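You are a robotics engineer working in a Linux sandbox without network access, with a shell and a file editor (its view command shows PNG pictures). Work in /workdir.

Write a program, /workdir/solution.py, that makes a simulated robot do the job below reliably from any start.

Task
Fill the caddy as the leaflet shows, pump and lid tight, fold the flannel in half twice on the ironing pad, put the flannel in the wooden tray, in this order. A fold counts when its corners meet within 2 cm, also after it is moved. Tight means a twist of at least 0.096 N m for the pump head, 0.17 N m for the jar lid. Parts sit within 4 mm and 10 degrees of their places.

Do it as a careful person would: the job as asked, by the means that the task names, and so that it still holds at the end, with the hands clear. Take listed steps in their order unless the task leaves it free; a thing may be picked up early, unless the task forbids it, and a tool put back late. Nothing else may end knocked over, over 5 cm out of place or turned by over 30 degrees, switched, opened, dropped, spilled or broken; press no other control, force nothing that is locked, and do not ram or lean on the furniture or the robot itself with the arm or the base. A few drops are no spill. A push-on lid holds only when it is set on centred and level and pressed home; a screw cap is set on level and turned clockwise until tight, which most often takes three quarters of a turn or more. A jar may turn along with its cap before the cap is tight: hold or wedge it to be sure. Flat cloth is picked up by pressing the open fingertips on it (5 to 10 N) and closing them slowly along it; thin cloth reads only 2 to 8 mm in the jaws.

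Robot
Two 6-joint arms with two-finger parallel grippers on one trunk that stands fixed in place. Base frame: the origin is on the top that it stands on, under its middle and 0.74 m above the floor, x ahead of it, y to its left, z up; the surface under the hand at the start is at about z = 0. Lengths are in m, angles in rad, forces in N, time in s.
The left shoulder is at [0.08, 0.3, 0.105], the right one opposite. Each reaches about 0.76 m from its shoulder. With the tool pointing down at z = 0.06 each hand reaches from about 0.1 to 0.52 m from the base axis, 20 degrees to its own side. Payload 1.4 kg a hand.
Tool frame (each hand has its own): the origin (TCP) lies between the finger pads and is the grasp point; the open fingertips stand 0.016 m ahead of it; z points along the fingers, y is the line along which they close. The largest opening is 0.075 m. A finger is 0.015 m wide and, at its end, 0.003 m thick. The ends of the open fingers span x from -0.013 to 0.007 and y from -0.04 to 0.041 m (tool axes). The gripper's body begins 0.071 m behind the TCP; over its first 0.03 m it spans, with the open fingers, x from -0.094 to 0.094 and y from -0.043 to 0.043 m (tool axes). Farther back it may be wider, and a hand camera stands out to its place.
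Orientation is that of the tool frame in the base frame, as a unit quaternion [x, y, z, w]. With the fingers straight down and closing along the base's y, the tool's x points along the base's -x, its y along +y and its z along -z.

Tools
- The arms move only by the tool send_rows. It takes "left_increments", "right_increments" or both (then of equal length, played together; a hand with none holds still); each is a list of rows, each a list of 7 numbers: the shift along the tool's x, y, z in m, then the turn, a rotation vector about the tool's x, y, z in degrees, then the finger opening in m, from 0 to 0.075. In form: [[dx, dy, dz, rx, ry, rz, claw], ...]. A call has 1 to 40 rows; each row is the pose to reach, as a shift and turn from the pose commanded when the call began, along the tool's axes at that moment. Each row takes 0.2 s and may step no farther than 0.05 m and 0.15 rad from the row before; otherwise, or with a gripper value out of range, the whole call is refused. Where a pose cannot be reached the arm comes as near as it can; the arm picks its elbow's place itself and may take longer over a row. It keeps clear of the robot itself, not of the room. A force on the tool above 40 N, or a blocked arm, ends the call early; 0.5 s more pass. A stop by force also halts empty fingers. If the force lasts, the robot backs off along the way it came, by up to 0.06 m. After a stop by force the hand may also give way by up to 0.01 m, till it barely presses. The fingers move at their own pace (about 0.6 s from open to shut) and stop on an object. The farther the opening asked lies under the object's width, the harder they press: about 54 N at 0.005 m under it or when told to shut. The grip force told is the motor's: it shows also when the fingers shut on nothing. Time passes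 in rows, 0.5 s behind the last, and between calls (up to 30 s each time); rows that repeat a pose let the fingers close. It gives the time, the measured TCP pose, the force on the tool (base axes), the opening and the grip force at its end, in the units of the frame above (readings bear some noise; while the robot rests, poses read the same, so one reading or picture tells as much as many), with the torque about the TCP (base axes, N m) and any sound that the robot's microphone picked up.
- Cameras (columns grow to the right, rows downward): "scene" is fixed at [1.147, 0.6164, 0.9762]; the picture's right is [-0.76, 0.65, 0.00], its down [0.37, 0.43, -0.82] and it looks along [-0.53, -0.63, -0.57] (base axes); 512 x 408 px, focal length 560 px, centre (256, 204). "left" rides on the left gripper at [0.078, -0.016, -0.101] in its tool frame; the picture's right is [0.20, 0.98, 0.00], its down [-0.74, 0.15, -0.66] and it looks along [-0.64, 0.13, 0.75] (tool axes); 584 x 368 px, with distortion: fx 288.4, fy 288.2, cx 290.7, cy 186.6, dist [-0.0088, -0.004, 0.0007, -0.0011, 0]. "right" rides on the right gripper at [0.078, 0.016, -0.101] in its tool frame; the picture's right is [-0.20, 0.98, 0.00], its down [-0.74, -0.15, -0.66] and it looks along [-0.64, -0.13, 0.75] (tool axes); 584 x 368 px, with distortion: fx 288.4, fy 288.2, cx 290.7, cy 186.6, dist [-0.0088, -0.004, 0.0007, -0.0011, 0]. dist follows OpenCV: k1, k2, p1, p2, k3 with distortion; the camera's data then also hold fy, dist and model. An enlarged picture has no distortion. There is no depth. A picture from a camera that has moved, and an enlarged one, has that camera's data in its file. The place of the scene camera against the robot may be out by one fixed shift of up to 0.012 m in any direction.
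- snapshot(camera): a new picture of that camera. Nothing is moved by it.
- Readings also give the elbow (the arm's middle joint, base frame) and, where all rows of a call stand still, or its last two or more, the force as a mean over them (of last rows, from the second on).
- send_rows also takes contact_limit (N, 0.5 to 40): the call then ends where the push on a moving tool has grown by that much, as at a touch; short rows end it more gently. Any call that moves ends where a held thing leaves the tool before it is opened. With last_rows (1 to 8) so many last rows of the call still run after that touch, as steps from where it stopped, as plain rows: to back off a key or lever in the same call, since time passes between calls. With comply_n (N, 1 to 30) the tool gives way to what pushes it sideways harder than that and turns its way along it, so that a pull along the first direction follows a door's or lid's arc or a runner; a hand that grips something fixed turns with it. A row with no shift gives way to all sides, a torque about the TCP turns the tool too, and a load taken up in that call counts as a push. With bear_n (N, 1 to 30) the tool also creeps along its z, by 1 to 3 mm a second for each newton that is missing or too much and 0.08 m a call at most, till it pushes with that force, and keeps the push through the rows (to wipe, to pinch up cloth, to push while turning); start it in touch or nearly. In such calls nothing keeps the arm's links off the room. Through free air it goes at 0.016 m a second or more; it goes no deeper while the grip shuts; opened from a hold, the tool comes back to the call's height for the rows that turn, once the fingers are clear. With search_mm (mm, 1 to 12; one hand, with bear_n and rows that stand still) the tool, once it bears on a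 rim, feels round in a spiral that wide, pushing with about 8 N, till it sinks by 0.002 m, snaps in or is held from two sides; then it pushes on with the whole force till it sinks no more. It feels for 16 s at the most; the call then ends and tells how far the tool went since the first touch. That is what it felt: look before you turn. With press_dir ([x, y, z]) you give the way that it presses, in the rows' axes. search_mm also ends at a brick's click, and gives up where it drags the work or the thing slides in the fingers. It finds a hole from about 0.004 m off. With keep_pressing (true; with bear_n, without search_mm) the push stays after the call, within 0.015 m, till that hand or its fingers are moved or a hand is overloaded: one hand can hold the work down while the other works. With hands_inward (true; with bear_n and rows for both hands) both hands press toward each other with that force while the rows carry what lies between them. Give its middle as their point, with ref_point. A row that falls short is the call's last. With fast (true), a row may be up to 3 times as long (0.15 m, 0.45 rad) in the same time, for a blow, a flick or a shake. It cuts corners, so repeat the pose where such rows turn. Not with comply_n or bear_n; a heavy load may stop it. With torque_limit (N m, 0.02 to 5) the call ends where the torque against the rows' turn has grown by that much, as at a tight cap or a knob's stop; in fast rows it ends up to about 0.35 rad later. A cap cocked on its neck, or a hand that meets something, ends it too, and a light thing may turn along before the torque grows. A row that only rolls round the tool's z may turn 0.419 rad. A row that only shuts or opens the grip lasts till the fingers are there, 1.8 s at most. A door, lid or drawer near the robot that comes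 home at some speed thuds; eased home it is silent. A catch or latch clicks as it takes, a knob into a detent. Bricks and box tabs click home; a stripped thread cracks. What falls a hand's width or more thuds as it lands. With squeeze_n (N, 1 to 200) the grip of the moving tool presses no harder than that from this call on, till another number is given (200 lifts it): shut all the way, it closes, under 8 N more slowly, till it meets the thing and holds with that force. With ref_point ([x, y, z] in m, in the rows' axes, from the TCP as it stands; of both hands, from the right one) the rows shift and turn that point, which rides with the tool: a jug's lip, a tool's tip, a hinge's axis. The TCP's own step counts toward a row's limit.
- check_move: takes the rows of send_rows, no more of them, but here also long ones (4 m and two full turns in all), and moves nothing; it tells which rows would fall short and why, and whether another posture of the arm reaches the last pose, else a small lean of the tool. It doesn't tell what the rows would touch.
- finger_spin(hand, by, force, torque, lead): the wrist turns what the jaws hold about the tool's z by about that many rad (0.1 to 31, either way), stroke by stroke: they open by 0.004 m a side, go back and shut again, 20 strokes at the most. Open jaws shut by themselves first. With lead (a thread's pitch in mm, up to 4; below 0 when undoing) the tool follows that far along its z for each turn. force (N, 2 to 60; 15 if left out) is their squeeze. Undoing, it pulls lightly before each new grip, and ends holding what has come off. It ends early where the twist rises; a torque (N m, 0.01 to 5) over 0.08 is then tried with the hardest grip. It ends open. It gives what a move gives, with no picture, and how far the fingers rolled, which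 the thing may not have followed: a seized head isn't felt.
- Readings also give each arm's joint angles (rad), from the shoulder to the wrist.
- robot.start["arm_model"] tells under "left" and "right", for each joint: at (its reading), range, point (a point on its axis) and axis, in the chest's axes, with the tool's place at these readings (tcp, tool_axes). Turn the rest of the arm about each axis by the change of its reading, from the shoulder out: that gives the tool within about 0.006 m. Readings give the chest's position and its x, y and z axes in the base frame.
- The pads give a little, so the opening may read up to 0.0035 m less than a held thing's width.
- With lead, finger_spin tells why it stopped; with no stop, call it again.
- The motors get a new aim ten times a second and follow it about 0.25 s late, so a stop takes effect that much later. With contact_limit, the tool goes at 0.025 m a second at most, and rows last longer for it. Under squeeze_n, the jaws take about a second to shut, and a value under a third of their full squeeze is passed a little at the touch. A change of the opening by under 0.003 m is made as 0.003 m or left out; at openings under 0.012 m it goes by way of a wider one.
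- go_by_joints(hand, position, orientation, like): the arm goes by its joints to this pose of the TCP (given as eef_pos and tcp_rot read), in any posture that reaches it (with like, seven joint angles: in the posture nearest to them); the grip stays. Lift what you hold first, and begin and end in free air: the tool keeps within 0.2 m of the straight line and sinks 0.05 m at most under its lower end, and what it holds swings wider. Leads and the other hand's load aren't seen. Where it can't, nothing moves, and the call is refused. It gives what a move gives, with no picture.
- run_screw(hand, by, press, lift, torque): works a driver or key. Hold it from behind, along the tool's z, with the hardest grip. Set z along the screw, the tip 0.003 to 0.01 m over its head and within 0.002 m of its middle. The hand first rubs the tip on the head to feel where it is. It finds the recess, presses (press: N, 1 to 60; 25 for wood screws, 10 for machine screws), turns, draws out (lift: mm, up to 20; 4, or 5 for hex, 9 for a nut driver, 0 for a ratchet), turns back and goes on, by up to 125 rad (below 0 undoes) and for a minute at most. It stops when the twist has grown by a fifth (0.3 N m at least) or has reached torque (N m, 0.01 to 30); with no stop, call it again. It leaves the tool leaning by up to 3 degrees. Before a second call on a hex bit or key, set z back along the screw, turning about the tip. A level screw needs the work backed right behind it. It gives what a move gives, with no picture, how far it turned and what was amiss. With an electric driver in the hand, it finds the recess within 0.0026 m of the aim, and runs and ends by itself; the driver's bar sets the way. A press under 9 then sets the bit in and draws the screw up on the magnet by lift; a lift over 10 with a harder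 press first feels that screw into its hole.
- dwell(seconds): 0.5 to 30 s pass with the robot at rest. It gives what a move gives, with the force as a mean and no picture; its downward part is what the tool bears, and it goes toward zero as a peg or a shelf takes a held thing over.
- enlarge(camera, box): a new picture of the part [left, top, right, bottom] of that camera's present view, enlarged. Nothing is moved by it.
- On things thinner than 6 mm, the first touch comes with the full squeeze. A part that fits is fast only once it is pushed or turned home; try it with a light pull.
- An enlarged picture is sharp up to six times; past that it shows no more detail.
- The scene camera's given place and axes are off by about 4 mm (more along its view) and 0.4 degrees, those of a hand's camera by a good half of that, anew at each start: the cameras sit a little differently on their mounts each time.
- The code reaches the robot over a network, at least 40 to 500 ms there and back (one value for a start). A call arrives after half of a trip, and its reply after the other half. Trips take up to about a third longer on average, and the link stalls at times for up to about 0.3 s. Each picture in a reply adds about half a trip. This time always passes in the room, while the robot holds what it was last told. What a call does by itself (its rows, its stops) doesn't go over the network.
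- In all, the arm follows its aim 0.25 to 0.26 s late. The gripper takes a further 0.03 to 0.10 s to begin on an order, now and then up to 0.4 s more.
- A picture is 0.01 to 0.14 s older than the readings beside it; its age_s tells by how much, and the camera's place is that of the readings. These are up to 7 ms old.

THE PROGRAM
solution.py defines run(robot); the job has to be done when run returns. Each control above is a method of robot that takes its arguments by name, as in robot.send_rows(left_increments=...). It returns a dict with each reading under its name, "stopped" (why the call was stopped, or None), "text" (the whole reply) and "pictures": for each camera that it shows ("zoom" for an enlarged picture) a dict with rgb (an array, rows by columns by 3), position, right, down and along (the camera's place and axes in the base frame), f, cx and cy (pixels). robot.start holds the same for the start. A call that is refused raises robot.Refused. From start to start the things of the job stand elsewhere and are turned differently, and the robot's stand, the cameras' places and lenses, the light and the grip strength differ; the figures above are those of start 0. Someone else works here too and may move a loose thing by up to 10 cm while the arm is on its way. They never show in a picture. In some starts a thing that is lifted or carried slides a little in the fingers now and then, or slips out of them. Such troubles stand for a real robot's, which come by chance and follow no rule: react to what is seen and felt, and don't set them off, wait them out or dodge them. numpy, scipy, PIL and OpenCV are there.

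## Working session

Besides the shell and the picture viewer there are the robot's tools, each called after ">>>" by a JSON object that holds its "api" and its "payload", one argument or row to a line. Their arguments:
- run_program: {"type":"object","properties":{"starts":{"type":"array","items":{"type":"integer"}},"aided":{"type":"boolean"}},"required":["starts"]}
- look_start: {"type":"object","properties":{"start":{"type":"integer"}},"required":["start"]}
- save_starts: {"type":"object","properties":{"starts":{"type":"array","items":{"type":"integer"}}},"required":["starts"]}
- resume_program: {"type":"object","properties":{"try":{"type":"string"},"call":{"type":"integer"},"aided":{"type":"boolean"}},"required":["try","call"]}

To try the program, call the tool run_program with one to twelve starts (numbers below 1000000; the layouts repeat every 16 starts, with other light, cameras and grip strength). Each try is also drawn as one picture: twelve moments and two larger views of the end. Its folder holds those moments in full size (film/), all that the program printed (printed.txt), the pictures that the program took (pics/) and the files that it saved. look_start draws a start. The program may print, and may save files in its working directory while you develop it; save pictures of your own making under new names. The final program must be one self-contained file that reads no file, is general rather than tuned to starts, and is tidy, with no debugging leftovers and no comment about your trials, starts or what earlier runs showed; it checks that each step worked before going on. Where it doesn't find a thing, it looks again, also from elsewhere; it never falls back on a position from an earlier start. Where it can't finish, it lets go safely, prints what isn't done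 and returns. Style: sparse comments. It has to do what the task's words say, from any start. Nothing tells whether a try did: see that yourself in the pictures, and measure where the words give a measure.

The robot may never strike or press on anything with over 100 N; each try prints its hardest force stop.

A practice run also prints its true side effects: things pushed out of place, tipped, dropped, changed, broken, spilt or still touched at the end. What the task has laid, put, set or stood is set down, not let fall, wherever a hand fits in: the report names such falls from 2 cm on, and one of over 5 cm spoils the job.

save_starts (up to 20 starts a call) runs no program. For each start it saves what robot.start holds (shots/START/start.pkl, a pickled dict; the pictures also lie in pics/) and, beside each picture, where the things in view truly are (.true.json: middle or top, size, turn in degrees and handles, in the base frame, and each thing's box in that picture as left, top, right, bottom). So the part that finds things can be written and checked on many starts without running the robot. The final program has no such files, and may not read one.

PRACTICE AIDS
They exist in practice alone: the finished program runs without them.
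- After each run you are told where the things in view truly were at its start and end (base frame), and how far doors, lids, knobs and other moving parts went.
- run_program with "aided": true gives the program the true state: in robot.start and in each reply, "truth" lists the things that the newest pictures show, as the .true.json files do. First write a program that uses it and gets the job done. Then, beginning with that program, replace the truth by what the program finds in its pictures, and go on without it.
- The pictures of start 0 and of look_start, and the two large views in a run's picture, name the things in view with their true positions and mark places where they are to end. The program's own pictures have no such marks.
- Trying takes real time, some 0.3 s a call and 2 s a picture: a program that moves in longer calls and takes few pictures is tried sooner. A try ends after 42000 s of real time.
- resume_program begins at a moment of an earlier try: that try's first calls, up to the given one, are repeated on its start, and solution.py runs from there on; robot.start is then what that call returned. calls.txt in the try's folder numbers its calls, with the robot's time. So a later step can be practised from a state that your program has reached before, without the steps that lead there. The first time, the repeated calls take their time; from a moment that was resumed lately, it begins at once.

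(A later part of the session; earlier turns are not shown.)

```bash
cd /workdir; cat src/p6_eyes.py src/p7_job.py; cat dev/shim.py dev/devutil.py
```

```text
# ---------------------------------------------------------------- looking

Part = namedtuple('Part', 'base seat depth grip widths squeeze')
PARTS = {  # in the leaflet's order; mm: its seat on the base, how deep it sinks in, fingertips over its foot, widths
    'bottle': Part('caddy', (0, WELLS[0], 6), 12, 40, [50], 40),
    'pump': Part('bottle', (0, 0, 87), 58, 4, [30.6], 35),
    'jar': Part('caddy', (0, WELLS[1], 6), 12, 16, [50], 40),
    'lid': Part('jar', (0, 0, 32), 10, 3.5, [52], 40),
    'holder': Part('caddy', (0, WELLS[2], 6), 12, 15.5, [50], 35),
    'dish': Part('caddy', (0, 101.7, 6), 7, 8.5, [55], 35),
    'rest': Part('dish', (0, 0, 10.5), 5.5, 7.5, [45], 25),
    'tealight': Part('holder', (0, 0, 26), 7, 8, [38], 12),
    'soap': Part('rest', (0, 0, 16), 0, 4, [42, 65], 15),
    'shade': Part('holder', (0, 0, 27), 14, 26, [51], 20)}
LOOSE = ['bottle', 'lid', 'dish', 'rest', 'holder', 'tealight', 'jar', 'soap', 'block', 'shade']
NOZZLE = np.flatnonzero(np.isclose(abs(SHAPES['pump'].radii), 3.2 * MM))
SURE = 0.55


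def seat_of(name):
    """The part's place in its base's frame."""
    return shift(np.array(PARTS[name].seat) * MM) @ turn(Z, 90 * DEG * (name == 'dish'))


class Eyes:
    """Takes pictures and keeps the map up to date with them."""

    def __init__(self, robot, world):
        self.robot, self.world, self.leaflet_seen = robot, world, False
        self.whole = View(robot.start['pictures']['scene'], 'scene')
        world.set('scene', self.whole.T, spread(8, 0.4))

    def zoom(self, points):
        self.whole.T = self.world['scene']
        uv = self.whole.project(np.array(points))
        half = max((np.ptp(uv, axis=0) / self.whole.size).max(), 1 / 6) * self.whole.size / 2
        half = np.minimum(half, self.whole.size / 2)
        middle = np.clip((uv.min(0) + uv.max(0)) / 2, half, self.whole.size - half)
        reply = self.robot.enlarge(camera='scene', box=np.r_[middle - half, middle + half].tolist())
        return View(reply['pictures']['zoom'], 'scene')

    def around(self, T, reach, height=0.06):
        return self.zoom(place_of(T) + [[x, y, z] for x in (-reach, reach) for y in (-reach, reach) for z in (0, height)])

    def scene(self):
        return View(self.robot.snapshot(camera='scene')['pictures']['scene'], 'scene')

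    def bench(self):
        """The caddy and the parts in front of it."""
        middle = place_of(self.world['caddy']) * [1, 1, 0]
        points = [place_of(self.world[name]) for name in LOOSE if name in self.world.things]
        if len(points) < len(LOOSE):
            points += [middle + (0.29, y, 0) for y in (-0.15, 0.15)]
        points += [middle + (0, y, 0) for y in (-0.1, 0.1)]
        return self.zoom([p + corner for p in points for corner in ((0.05, 0.05, 0), (0.05, -0.05, 0), (-0.05, 0.05, 0.06),
                                                                    (-0.05, -0.05, 0.06))])

    def hand(self, arm):
        picture = self.robot.snapshot(camera=arm.name)['pictures'][arm.name]
        arm.read(lens_pose(picture) @ inv(arm.mount))
        return View(picture, arm.lens)

    @staticmethod
    def agreement(views, names):
        """The share of the visible edge points of these things that lie on edges, and how much of them is visible."""
        matches = [view.match[name] for view in views for name in names if name in view.match]
        count = sum(map(len, matches))
        return sum(m.sum() for m in matches) / max(count, 1), count / sum(len(SHAPES[name].points) for name in names)

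    def fit(self, views):
        """Fits the map to the views; where a hand's camera isn't where it was expected, finds it first."""
        world, state = self.world, self.world.state()
        world.fit(views)
        for arm in world.arms.values():
            for view in views:
                fixed = [name for name in world.things if name not in (arm.held, 'leaflet')]
                if view.camera == arm.lens and self.agreement([view], fixed)[0] < 0.55:
                    first, merit = world.state(), self.agreement([view], fixed)[0]
                    world.restore(state)
                    world.loosen(arm.name + ' play', spread(2, 0.7))
                    world.fit(views, world.align(view))
                    if self.agreement([view], fixed)[0] < merit + 0.05:
                        world.restore(state)
                        world.fit(views)

    def look(self, views):
        """Updates the map; returns the things that are no longer where they were."""
        world = self.world
        for name in world.things:
            world.loosen(name, spread(0.7, 1) if world.parent[name] in world.arms else spread((0.1, 0.1, 0), (0, 0, 0.05)))
        state = world.state()
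        self.fit(views)
        moved = {}
        for name in world.things:
            share, seen = self.agreement(views, [name])
            if name != 'leaflet' and seen > 0.12 and share < 0.42:
                here = world.search(name, views, world[name][None], np.zeros(6))[1]
                T, merit = self.relocate(name, views)
                if merit > max(here + 0.12 * len(views), 0.4 * len(views)):
                    moved[name] = T
        if moved:
            world.restore(state)
            for name, T in moved.items():
                parent = world.parent[name]
                world.put(name, T, spread(2, 3) if parent else spread((3, 3, 0.03), (0.02, 0.02, 4)), parent)
            self.fit(views)
        return [name for name in moved if world.parent[name] is None]

    def relocate(self, name, views):
        world = self.world
        if world.parent[name] is None:
            return world.search_table(name, views, world[name], 0.12)
        scatter = np.r_[[3 * MM] * 3, [7 * DEG] * 2, 7 * DEG * (SHAPES[name].period > 0)]
        return world.search(name, views, world[name] @ small(RANDOM.normal(size=(900, 6)) * scatter), scatter / 2)

    def find(self, name, views, about, reach, swing=np.pi, sure=SURE):
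        T, merit = self.world.search_table(name, views, about, reach, swing)
        if merit > sure:
            self.world.set(name, T, ON_TABLE)
        return merit > sure

    def find_caddy(self):
        world, whole = self.world, self.whole
        T, merit = world.search_table('caddy', [whole], shift([0.25, -0.3, 0]), 0.65)
        close = self.around(T, 0.16, 0.02)
        guesses = T @ turn(Z, np.pi * (np.arange(200) % 2)) @ small(RANDOM.normal(size=(200, 6)) * [3, 3, 0, 0, 0, 10] * MM)
        T, merit = world.search('caddy', [close], guesses, (4 * MM, 4 * MM, 0, 0, 0, 0.02))
        if merit > 0.4:
            world.set('caddy', T, ON_TABLE)
            world.fit([whole, close])
        return merit > 0.4

    def find_furniture(self, view):
        world = self.world
        for name in ('pad', 'tray'):
            if name not in world.things:
                self.find(name, [view], shift([0.25, -0.1, 0]), 0.5)
        if not self.leaflet_seen:
            behind = world['caddy'] @ shift(-0.17 * X)
            self.leaflet_seen = self.find('leaflet', [view], behind @ shift(-0.03 * X), 0.16, 0.4)
            if not self.leaflet_seen:
                world.set('leaflet', behind, ON_TABLE)

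    def find_parts(self, views):
        world = self.world
        for name in LOOSE:
            if name not in world.things:
                self.find(name, views, shift(0.1 * X) @ world['caddy'], 0.35, sure=SURE * len(views) ** 0.5)
        if 'block' in world.things and 'pump' not in world.things:
            world.set('pump', shift(54 * MM * Z) @ turn(Z, -yaw_of(world['block'])), spread(0.7, (0.3, 0.3, 6)), 'block')

    def find_nozzle(self, views):
        world = self.world
        T, merit = world.search('pump', views, world['pump'] @ turn(Z, np.arange(0, 2 * np.pi, 0.02)), (0, 0, 0, 0, 0, 0.1), NOZZLE)
        parent = world.parent['pump']
        world.put('pump', T, spread(0.7, (0.5, 0.5, 5)), parent)
        return merit
# ---------------------------------------------------------------- the caddy

PITCHES = np.arange(0, 61, 7.5) * DEG
APPROACH = 45 * MM
GOOD_GAP = 8 * MM
CAPS = {'pump': 0.096, 'lid': 0.17}
Grip = namedtuple('Grip', 'merit tool way pitch side width')


def grip_on(height, yaw, pitch):
    """The tool, in a part's frame, with the fingertips at a height over its foot."""
    return shift(np.multiply.outer(height + 5 * np.cos(pitch) + 6 * np.sin(pitch), MM * Z)) @ aimed(yaw, pitch) @ shift(-TIP)


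class Caddy:
    """Takes the parts to their places with one hand."""

    def __init__(self, world, eyes, arm):
        self.world, self.eyes, self.arm = world, eyes, arm

    def look(self, focus=None):
        close = self.eyes.bench() if focus is None else self.eyes.around(focus, 0.06)
        return self.eyes.look([self.eyes.hand(self.arm), close])

    def vantages(self):
        middle = place_of(self.world['caddy']) * [1, 1, 0]
        for x, y, z, yaw in ((0.08, 0.33, 0.18, -55), (0.06, 0.1, 0.19, -30), (0.15, 0.18, 0.19, -70), (0.05, 0, 0.18, -15)):
            poses = shift(middle + (x, y, z)) @ aimed(yaw * DEG, PITCHES)
            able = self.arm.clearance(poses, OPEN) > MARGIN
            if able.any():
                yield poses[able.argmax()]

    def survey(self):
        world, eyes, arm = self.world, self.eyes, self.arm
        if not eyes.find_caddy():
            raise Trouble('the caddy is not in sight')
        views = [eyes.bench(), View(arm.reply['pictures'][arm.name], arm.lens)]
        world.fit(views, world.align(views[1]))
        eyes.find_parts(views[:1])
        eyes.find_furniture(eyes.whole)
        world.fit(views + [eyes.whole])
        for pose in self.vantages():
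            arm.go(pose)
            views = [eyes.bench(), eyes.hand(arm)]
            eyes.look(views)
            whole = eyes.scene()
            eyes.find_furniture(whole)
            eyes.find_parts(views[:1])
            eyes.find_parts(views)
            eyes.look(views + [whole])
            if all(name in world.things for name in LOOSE):
                eyes.find_nozzle([eyes.around(world['pump'], 0.02, 0.05), views[1]])
                return
        raise Trouble('not found: ' + ', '.join(name for name in LOOSE if name not in world.things))

    def best_grip(self, name, poses, pitch, side, spare, lift):
        """Over a part's poses and the turns that make no difference, the grip that has most room."""
        part, period = PARTS[name], SHAPES[name].period % (2 * np.pi)
        yaws = np.arange(0, 2 * np.pi - 0.01, period or 7.5 * DEG) + (1 - side) * np.pi / 2
        tools = (poses.reshape(-1, 1, 4, 4) @ grip_on(part.grip, yaws, pitch)).reshape(-1, 4, 4)
        if name == 'pump' and self.world.parent[name] == 'block':
            tools = tools[nozzle_is_free(inv(poses) @ tools)]
        return self.best_of(name, tools, pitch, side, min(part.widths[side] * MM + 2 * spare, OPEN), lift)

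    def best_of(self, name, tools, pitch, side, width, lift):
        allow = {name: 1, PARTS[name].base: 4 * MM}
        room = self.arm.joints(raised(tools[:, None], np.array([0, lift])))[1].min(1)
        able = np.flatnonzero(room > 0.05)
        if not len(able):
            return Grip(-1, None, None, pitch, side, width)
        near = self.arm.clearance(raised(tools[able], 4 * MM), width, allow)
        order = np.argsort(-np.minimum(near, GOOD_GAP) - 0.1 * near - 6 * MM * np.minimum(room[able], 0.4))[:6]
        near, tools, room = near[order], tools[able[order]], room[able[order]]
        ways = unit(Z - np.array([0, 0.7, 9])[:, None] * tools[:, None, :3, 2])
        steps = shift(ways[:, :, None] * APPROACH * np.array([[0.4], [0.7], [1]]))
        gaps = np.minimum(self.arm.clearance(steps @ tools[:, None, None], width, allow).min(-1), near[:, None])
        merit = np.minimum(gaps, GOOD_GAP) + 0.1 * gaps + (6 * np.minimum(room, 0.4)[:, None] - 3 * pitch - [0, 0.2, 0.4]) * MM
        i, j = np.unravel_index(merit.argmax(), merit.shape)
        return Grip(merit[i, j], tools[i], ways[i, j], pitch, side, width)

    def taking(self, name, poses, pitch, side):
        return self.best_grip(name, poses, pitch, side, 6 * MM, (55 if name == 'pump' else 15) * MM)

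    def leaving(self, name, poses, pitch, side):
        return self.best_grip(name, poses, pitch, side, 3.5 * MM, (PARTS[name].depth + 10) * MM)

    def seat(self, name):
        T = self.world[PARTS[name].base] @ seat_of(name)
        return upright(T)

    def plan(self, name):
        """The grip to take a part with, and the spot to set it down on first if no grip gets it home."""
        kinds = [(pitch, side) for side in range(len(PARTS[name].widths)) for pitch in PITCHES]
        takes = [self.taking(name, upright(self.world[name]), *kind) for kind in kinds]
        leaves = [self.leaving(name, self.seat(name), *kind) for kind in kinds]
        take, leave = max(zip(takes, leaves), key=lambda pair: sum(np.sort([grip.merit for grip in pair]) * (1, 0.2)))
        direct = min(take.merit, leave.merit)
        if direct < 4 * MM:
            for skew in (0, 10 * DEG, 18 * DEG):
                if skew and SHAPES[name].period == np.pi:
                    turned = upright(self.world[name]) @ turn(Z, np.array([-skew, skew]))
                    takes += [self.best_grip(name, turned, *kind, 9 * MM, 15 * MM) for kind in kinds]
                first = max(takes, key=lambda grip: grip.merit)
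                if first.merit > 6 * MM:
                    break
            merit, spot = self.spot(name, first, [grip for grip in leaves if grip.merit > max(direct + MM, 0)])
            if min(merit, first.merit) > max(direct + MM, 0):
                return first, spot
        if direct < 0:
            raise Trouble('there is no room to handle the ' + name)
        return take, None

    def spot(self, name, first, seconds):
        """A free spot among the parts where one grip can be changed for another."""
        spots = shift(RANDOM.uniform((0.08, -0.17, 0), (0.26, 0.17, 0), (2500, 3))) @ upright(self.world['caddy'])
        spots = spots @ turn(Z, RANDOM.uniform(0, np.pi, len(spots)))
        footprint = SHAPES[name].skin[::4] * [1, 1, 0] + 15 * MM * Z
        spots = spots[self.world.distance(carry(spots, footprint), {name: 1}).min(1) > 9 * MM]
        best = -1, None
        for second in seconds:
            yaws = np.pi * np.arange(2) + (1 - second.side) * np.pi / 2
            tools = raised(spots[:, None] @ grip_on(PARTS[name].grip, yaws, second.pitch), APPROACH)
            for T in spots[self.arm.joints(tools)[1].max(1) > 0.05][:30]:
                merit = second.merit + 3 * MM
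                for grip in (second, first):
                    merit = min(merit, self.taking(name, T, grip.pitch, grip.side).merit) if merit > best[0] else merit
                best = (merit, T) if merit > best[0] else best
        return best

    def grasp(self, name, grip):
        """Closes the fingers on the part, unless it turns out to stand elsewhere."""
        world, arm, part = self.world, self.arm, PARTS[name]
        tool = inv(upright(world[name])) @ grip.tool
        arm.claw = grip.width
        arm.go(shift(APPROACH * grip.way) @ grip.tool)
        if self.look():
            return False
        arm.glide(shift(14 * MM * grip.way) @ upright(world[name]) @ tool)
        if self.look(world[name]):
            arm.glide(shift(APPROACH * grip.way) @ arm.pose)
            return False
        goal = upright(world[name]) @ tool
        arm.glide(raised(goal, -1.5 * MM), 5 * MM)
        arm.settle(goal, within=MM, tries=3)
        arm.jaws(0, part.squeeze)
        if not part.widths[grip.side] * MM - 5 * MM < arm.width < grip.width - 7 * MM:
            arm.jaws(grip.width)
            arm.glide(shift(APPROACH * grip.way) @ arm.pose)
            self.look()
            return False
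        held = inv(arm.pose) @ world[name]
        skew = wrap(np.arctan2(held[1, 1], held[1, 0]), np.pi / 2) * (SHAPES[name].period == np.pi)
        held = held @ turn(Z, 0.7 * skew)
        held[1, 3] -= carry(held, part.grip * MM * Z[None])[0, 1]
        world.set(name, held, spread(1, (1, 1, 1 + abs(skew) / DEG / 2)), arm.name)
        arm.held = name
        return True

    def pick(self, name, grip):
        if not self.grasp(name, grip):
            return False
        if not self.arm.glide(raised(self.arm.pose, (58 if name == 'pump' else 20) * MM), 15 * MM):
            raise Trouble('the %s did not come up' % name)
        return True

    def bring(self, name, target, grip, depth):
        """Carries the part over its target and lowers it until it rests; returns how high that is over the target."""
        world, arm = self.world, self.arm
        spin = yaw_of(inv(target()) @ grip.tool @ world.value[name])
        spin -= wrap(spin, np.pi) * (SHAPES[name].period == np.pi)

        def goal(height):
            return raised(target() @ turn(Z, spin), height) @ inv(world.value[name])

        def foot():
            return carry(world.value[name], SHAPES[name].points[:, 2].min() * Z[None])[0]

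        arm.go(goal(depth + 16 * MM))
        if self.look():
            arm.go(goal(depth + 16 * MM))
            self.look()
        for _ in range(3):
            arm.glide(goal(depth + 4 * MM), 6 * MM)
            for _ in range(3):
                self.look(target())
                miss = norm(carry(goal(0), foot()[None])[0, :2] - carry(arm.pose, foot()[None])[0, :2])
                arm.settle(goal(depth + 3 * MM), foot())
                if miss < 1.2 * MM:
                    break
            arm.glide(goal(-1.5 * MM), 3 * MM, contact_limit=9)
            height = (inv(target()) @ world[name])[2, 3]
            if height < max(depth - 3 * MM, 3 * MM):
                break
        return height

    def release(self, name, grip, base):
        world, arm = self.world, self.arm
        arm.jaws(grip.width)
        T, arm.held = upright(world[name]), None
        T[2, 3] = max(self.seat(name)[2, 3], T[2, 3] * (name in CAPS)) if base else 0
        world.put(name, T, spread((1.5, 1.5, 1.5), (2, 2, 2)) if base else spread((2, 2, 0.03), (0.02, 0.02, 3)), base)
        arm.glide(shift(APPROACH * grip.way) @ arm.pose, 15 * MM)
        self.look(T)

    def sweep(self, name, pitches, gripped=False):
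        """The grip on a seated cap from which the hand can turn it farthest, and how far."""
        T, yaws = shift(place_of(self.seat(name))), np.arange(-180, 180, 5) * DEG
        width, best = (70 if name == 'pump' else 62) * MM, (0, None)
        for pitch in pitches:
            tools = T @ grip_on(PARTS[name].grip, yaws, pitch)
            gap = self.arm.clearance(tools, width, {name: 1, PARTS[name].base: 4 * MM})
            clear = (gap > 5 * MM) & (self.arm.joints(raised(tools, 4 * MM))[1] > 0.06)
            free = nozzle_is_free(inv(self.world[name]) @ tools) if name == 'pump' and not gripped else clear
            lift = (PARTS[name].depth + 10) * MM if gripped else 0
            for i in sorted(np.flatnonzero(clear & free), key=lambda i: -np.argmin(clear[i::-1])):
                angle = 5 * DEG * (np.argmin(clear[i::-1]) - 1)
                grip = self.best_of(name, tools[i:i + 1], pitch, 0, width, lift) if angle > best[0] else None
                if grip and grip.merit > 4 * MM:
                    best = angle, grip
        return best

    def install(self, name):
        part = PARTS[name]
        for _ in range(8):
            take, spot = self.plan(name)
            if not self.pick(name, take):
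                continue
            target = (lambda: self.seat(name)) if spot is None else (lambda: spot)
            leave = self.leaving(name, target(), take.pitch, take.side)
            self.bring(name, target, leave, part.depth * MM * (spot is None))
            self.release(name, leave, part.base if spot is None else None)
            if spot is None:
                return
        raise Trouble('the %s is not in its place' % name)


def nozzle_is_free(tools):
    """Whether fingers that hold the pump's collar, at these poses in its frame, keep off its nozzle."""
    P = carry(inv(tools), np.linspace(12, 28, 5)[:, None] * MM * X + 35.5 * MM * Z) / MM
    P[..., 1] = abs(P[..., 1]) - 15.3
    return np.min([convex(piece)(P) for piece in FINGER], axis=(0, 2)) > 6


def run(robot):
    world = Map()
    eyes = Eyes(robot, world)
    right, left = Arm(robot, 'right', world), Arm(robot, 'left', world)
    caddy = Caddy(world, eyes, right)
    caddy.survey()
    for name in PARTS:
        if name not in ('pump', 'lid'):
            caddy.install(name)

# ======== dev shim
import os, sys, time, pickle, traceback
LOG=open('log.txt','w');STATE=dict(calls=0,truth={},t=0,pic=0)
def log(*a):
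    print('[%d %.0f]'%(STATE['calls'],STATE['t']),*a,file=LOG,flush=True)
class Spy:
    def __init__(s,robot): s.r=robot;s.start=robot.start;s.Refused=robot.Refused;s.note(robot.start)
    def note(s,r):
        if r.get('truth'):
            for t in r['truth']: STATE['truth'][t['name']]=t
        STATE['t']=r.get('time',STATE['t'])
    def __getattr__(s,n):
        f=getattr(s.r,n)
        def g(**k):
            r=f(**k);STATE['calls']+=1;s.note(r)
            for c,p in (r.get('pictures') or {}).items(): p['file']=os.path.abspath('pics/%03d_%s.png'%(STATE['calls'],c));p['call']=STATE['calls']
            if n not in('snapshot','enlarge'):
                hs=[h for h in('left','right') if h+'_increments' in k] or [k.get('hand','right')]
                rows=k.get(hs[0]+'_increments',[])
                extra=[l for l in r['text'].split('\n') if not l.startswith(('left_','right_','time','chest','right joints allow','left joints allow'))]
                log('  ',n,len(rows),{a:(np.round(b,2).tolist() if isinstance(b,list) else b) for a,b in k.items() if 'incr' not in a},
                    *['%s p%s F%s M%s w%.1f g%.0f'%(h[0],(np.array(r[h+'_eef_pos'])*1000).round(1),np.array(r[h+'_wrist_force']),np.array(r[h+'_torque']),r[h+'_gripper_width']*1000,r[h+'_gripper_force']) for h in hs],r['stopped'] or '',' | '.join(extra)[:400])
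            return r
        return g
def errors(w):
    out=[]
    for t in STATE['truth'].values():
        n=NAMES.get(t['name'],'pump' if t['name']=='pump head' else None)
        if n in w.things and n not in('leaflet','pad','tray'):
            h={'pump':0}.get(n,t['size'][2]/2);c=carry(w[n],h*Z[None])[0];e=(c-t['centre'])*1000
            if n=='pump': e[2]=(w[n][2,3]+0.040-t['foot_top_z'][1])*1000;e[:2]=0
            if norm(e)>2.5: out.append('%s%s'%(n,e.round(0).astype(int)))
    return ' '.join(out)
_vinit=View.__init__
def vinit(s,p,c): _vinit(s,p,c);s.picture=p
View.__init__=vinit
def ckpt(eyes,tag=''):
    pickle.dump(dict(state_of(eyes),whole=eyes.whole.picture,S=STATE),open('ckpt%d.pkl'%STATE['calls'],'wb'));log('CKPT',STATE['calls'],tag)
def resume(robot,path):
    d=pickle.load(open(path,'rb'));STATE.update(d['S'])
    return rebuild(d,robot,d['whole'])
def tr(*names):
    return ' '.join('%s%s y%.0f t%.0f'%(n.split()[-1],(np.array(t['centre'])*1000).round().astype(int),t['yaw'],t['tilt']) for n,t in STATE['truth'].items() if any(k in n for k in names))
_look=Eyes.look
def look(self,views):
    pickle.dump(dict(state=state_of(self),truth=STATE['truth'],views=[(v.camera,{k:x for k,x in v.picture.items() if k!='rgb'}) for v in views]),open('look%03d.pkl'%(STATE['pic']+1),'wb'))
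    t0=time.process_time();m=_look(self,views);w=self.world
    held=[a.held for a in w.arms.values() if a.held]
    STATE['pic']+=1
    log('look#%d'%STATE['pic'],'cpu %.1f'%(time.process_time()-t0),'MOVED %s'%list(m) if m else '',' || '.join(' '.join('%s%.0f'%(n[:3],10*a.mean()) for n,a in v.match.items()) for v in views),'ERR',errors(w))
    cv2.imwrite('look%03d.jpg'%STATE['pic'],sheet([draw(w,v,1.3) for v in views[:2]],2),[cv2.IMWRITE_JPEG_QUALITY,85])
    return m
Eyes.look=look
def traced(cls,*names):
    for n in names:
        def mk(n,f):
            def g(self,*a,**k):
                t0=time.process_time();log('>',n,*[x for x in a if isinstance(x,(str,float,int))]);r=f(self,*a,**k)
                show=lambda x:('Grip(m%.1f pitch%.0f yaw%.0f side%d way%s)'%(x.merit*1000,x.pitch/DEG,np.degrees(np.arctan2(-x.tool[0,1],x.tool[1,1])),x.side,x.way.round(1)) if isinstance(x,Grip) else ' '.join(map(show,x)) if isinstance(x,tuple) else str(place_of(x)) if isinstance(x,np.ndarray) and x.shape==(4,4) else str(x))
                log('<',n,show(r),'cpu %.1f'%(time.process_time()-t0))
                if n in('survey','install','bring'): ckpt(self.eyes,n)
                return r
            return g
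        if hasattr(cls,n): setattr(cls,n,mk(n,getattr(cls,n)))
traced(Caddy,'survey','plan','grasp','sweep','bring','release','install')
traced(Eyes,'find_nozzle')
_run=run
def run(robot):
    try: globals().get('experiment',_run)(Spy(robot))
    except Exception:
        log(traceback.format_exc());print(traceback.format_exc()[-600:])
import pickle,time,glob
np.set_printoptions(precision=4,suppress=True,linewidth=200)
NAMES={'dispenser bottle':'bottle','hand cream jar':'jar','tealight holder':'holder','red tealight':'tealight','amber glass shade':'shade','soap dish':'dish','slatted soap rest':'rest','honey soap':'soap','jar lid':'lid','bamboo caddy':'caddy','pump block':'block','ironing pad':'pad','wooden tray':'tray','caddy leaflet':'leaflet'}
def truth_poses(things):
    P={}
    for t in things:
        n=NAMES.get(t['name'])
        if n:
            c=t.get('centre',t.get('top'));P[n]=shift([c[0],c[1],0])@turn(Z,np.radians(t['yaw']-(90 if n in('caddy','leaflet') else 0)))
        if n=='block': P['pump']=shift([c[0],c[1],0.054])@turn(Z,np.radians(t['yaw']-90))
    return P
def draw(w,view,sc=1.5,mask=True):
    im=cv2.resize(view.rgb[:,:,::-1],None,fx=sc,fy=sc,interpolation=cv2.INTER_CUBIC)
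    im=(255*(im/255.)**0.8).astype(np.uint8)
    if mask:
        cs=cv2.findContours(view.mask.astype(np.uint8),cv2.RETR_LIST,cv2.CHAIN_APPROX_NONE)[0]
        cv2.drawContours(im,[((c+0.5)*sc).astype(np.int32) for c in cs],-1,(255,255,0),1)
    if not hasattr(view,'seen'): view.seen=w.in_sight(view)
    for name,shape,index,T,J in w.models(view):
        uv=view.project(carry(T,shape.outline(place_of(inv(T)@view.T),index)))
        m=getattr(view,'match',{}).get(name);m=np.ones(len(uv)) if m is None or len(m)!=len(uv) else m
        for u,k in zip(uv,m): cv2.circle(im,tuple((((u+0.5)*sc-0.5)*8).round().astype(int)),7,(0,255,0) if k>0.5 else (255,0,255),-1,cv2.LINE_AA,3)
    return im
def sheet(ims,cols):
    h=max(i.shape[0] for i in ims);w=max(i.shape[1] for i in ims);rows=-(-len(ims)//cols)
    S=np.zeros((rows*h,cols*w,3),np.uint8)
    for k,i in enumerate(ims): S[k//cols*h:k//cols*h+i.shape[0],k%cols*w:k%cols*w+i.shape[1]]=i
    return S
class Fake:
    def __init__(s,start): s.start=start

def state_of(eyes):
    w=eyes.world
    return dict(world={k:v for k,v in vars(w).items() if k!='arms'},eyes={k:v for k,v in vars(eyes).items() if k not in('robot','world','whole')},
        arms={n:{k:({a:b for a,b in v.items() if a!='pictures'} if k=='reply' else v) for k,v in vars(a).items() if k not in('robot','world','body_skin')} for n,a in w.arms.items()})
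def rebuild(d,robot=None,whole=None):
    w=Map();vars(w).update(d['world'])
    e=Eyes.__new__(Eyes);vars(e).update(d['eyes'],robot=robot,world=w,whole=whole and View(whole,'scene'))
    for n,v in d['arms'].items():
        a=Arm.__new__(Arm);vars(a).update(v,robot=robot,world=w,body_skin=np.vstack([skin(p,14) for p in hand_pieces(1 if n=='right' else -1)]));w.arms[n]=a
    return w,e,w.arms['right'],w.arms['left']
def load_look(folder,k):
    d=pickle.load(open('%s/look%03d.pkl'%(folder,k),'rb'));w,e,R,L=rebuild(d['state'])
    vs=[]
    for c,p in d['views']:
        fs=sorted(glob.glob(folder+'/pics/%03d_%s.png'%(p.get('call',0),'zoom' if 'zoom' in p.get('file','') else c.split()[0])))
        p['rgb']=cv2.imread(fs[0])[:,:,::-1];vs.append(View(p,c))
    return w,e,R,L,vs,d['truth']
```

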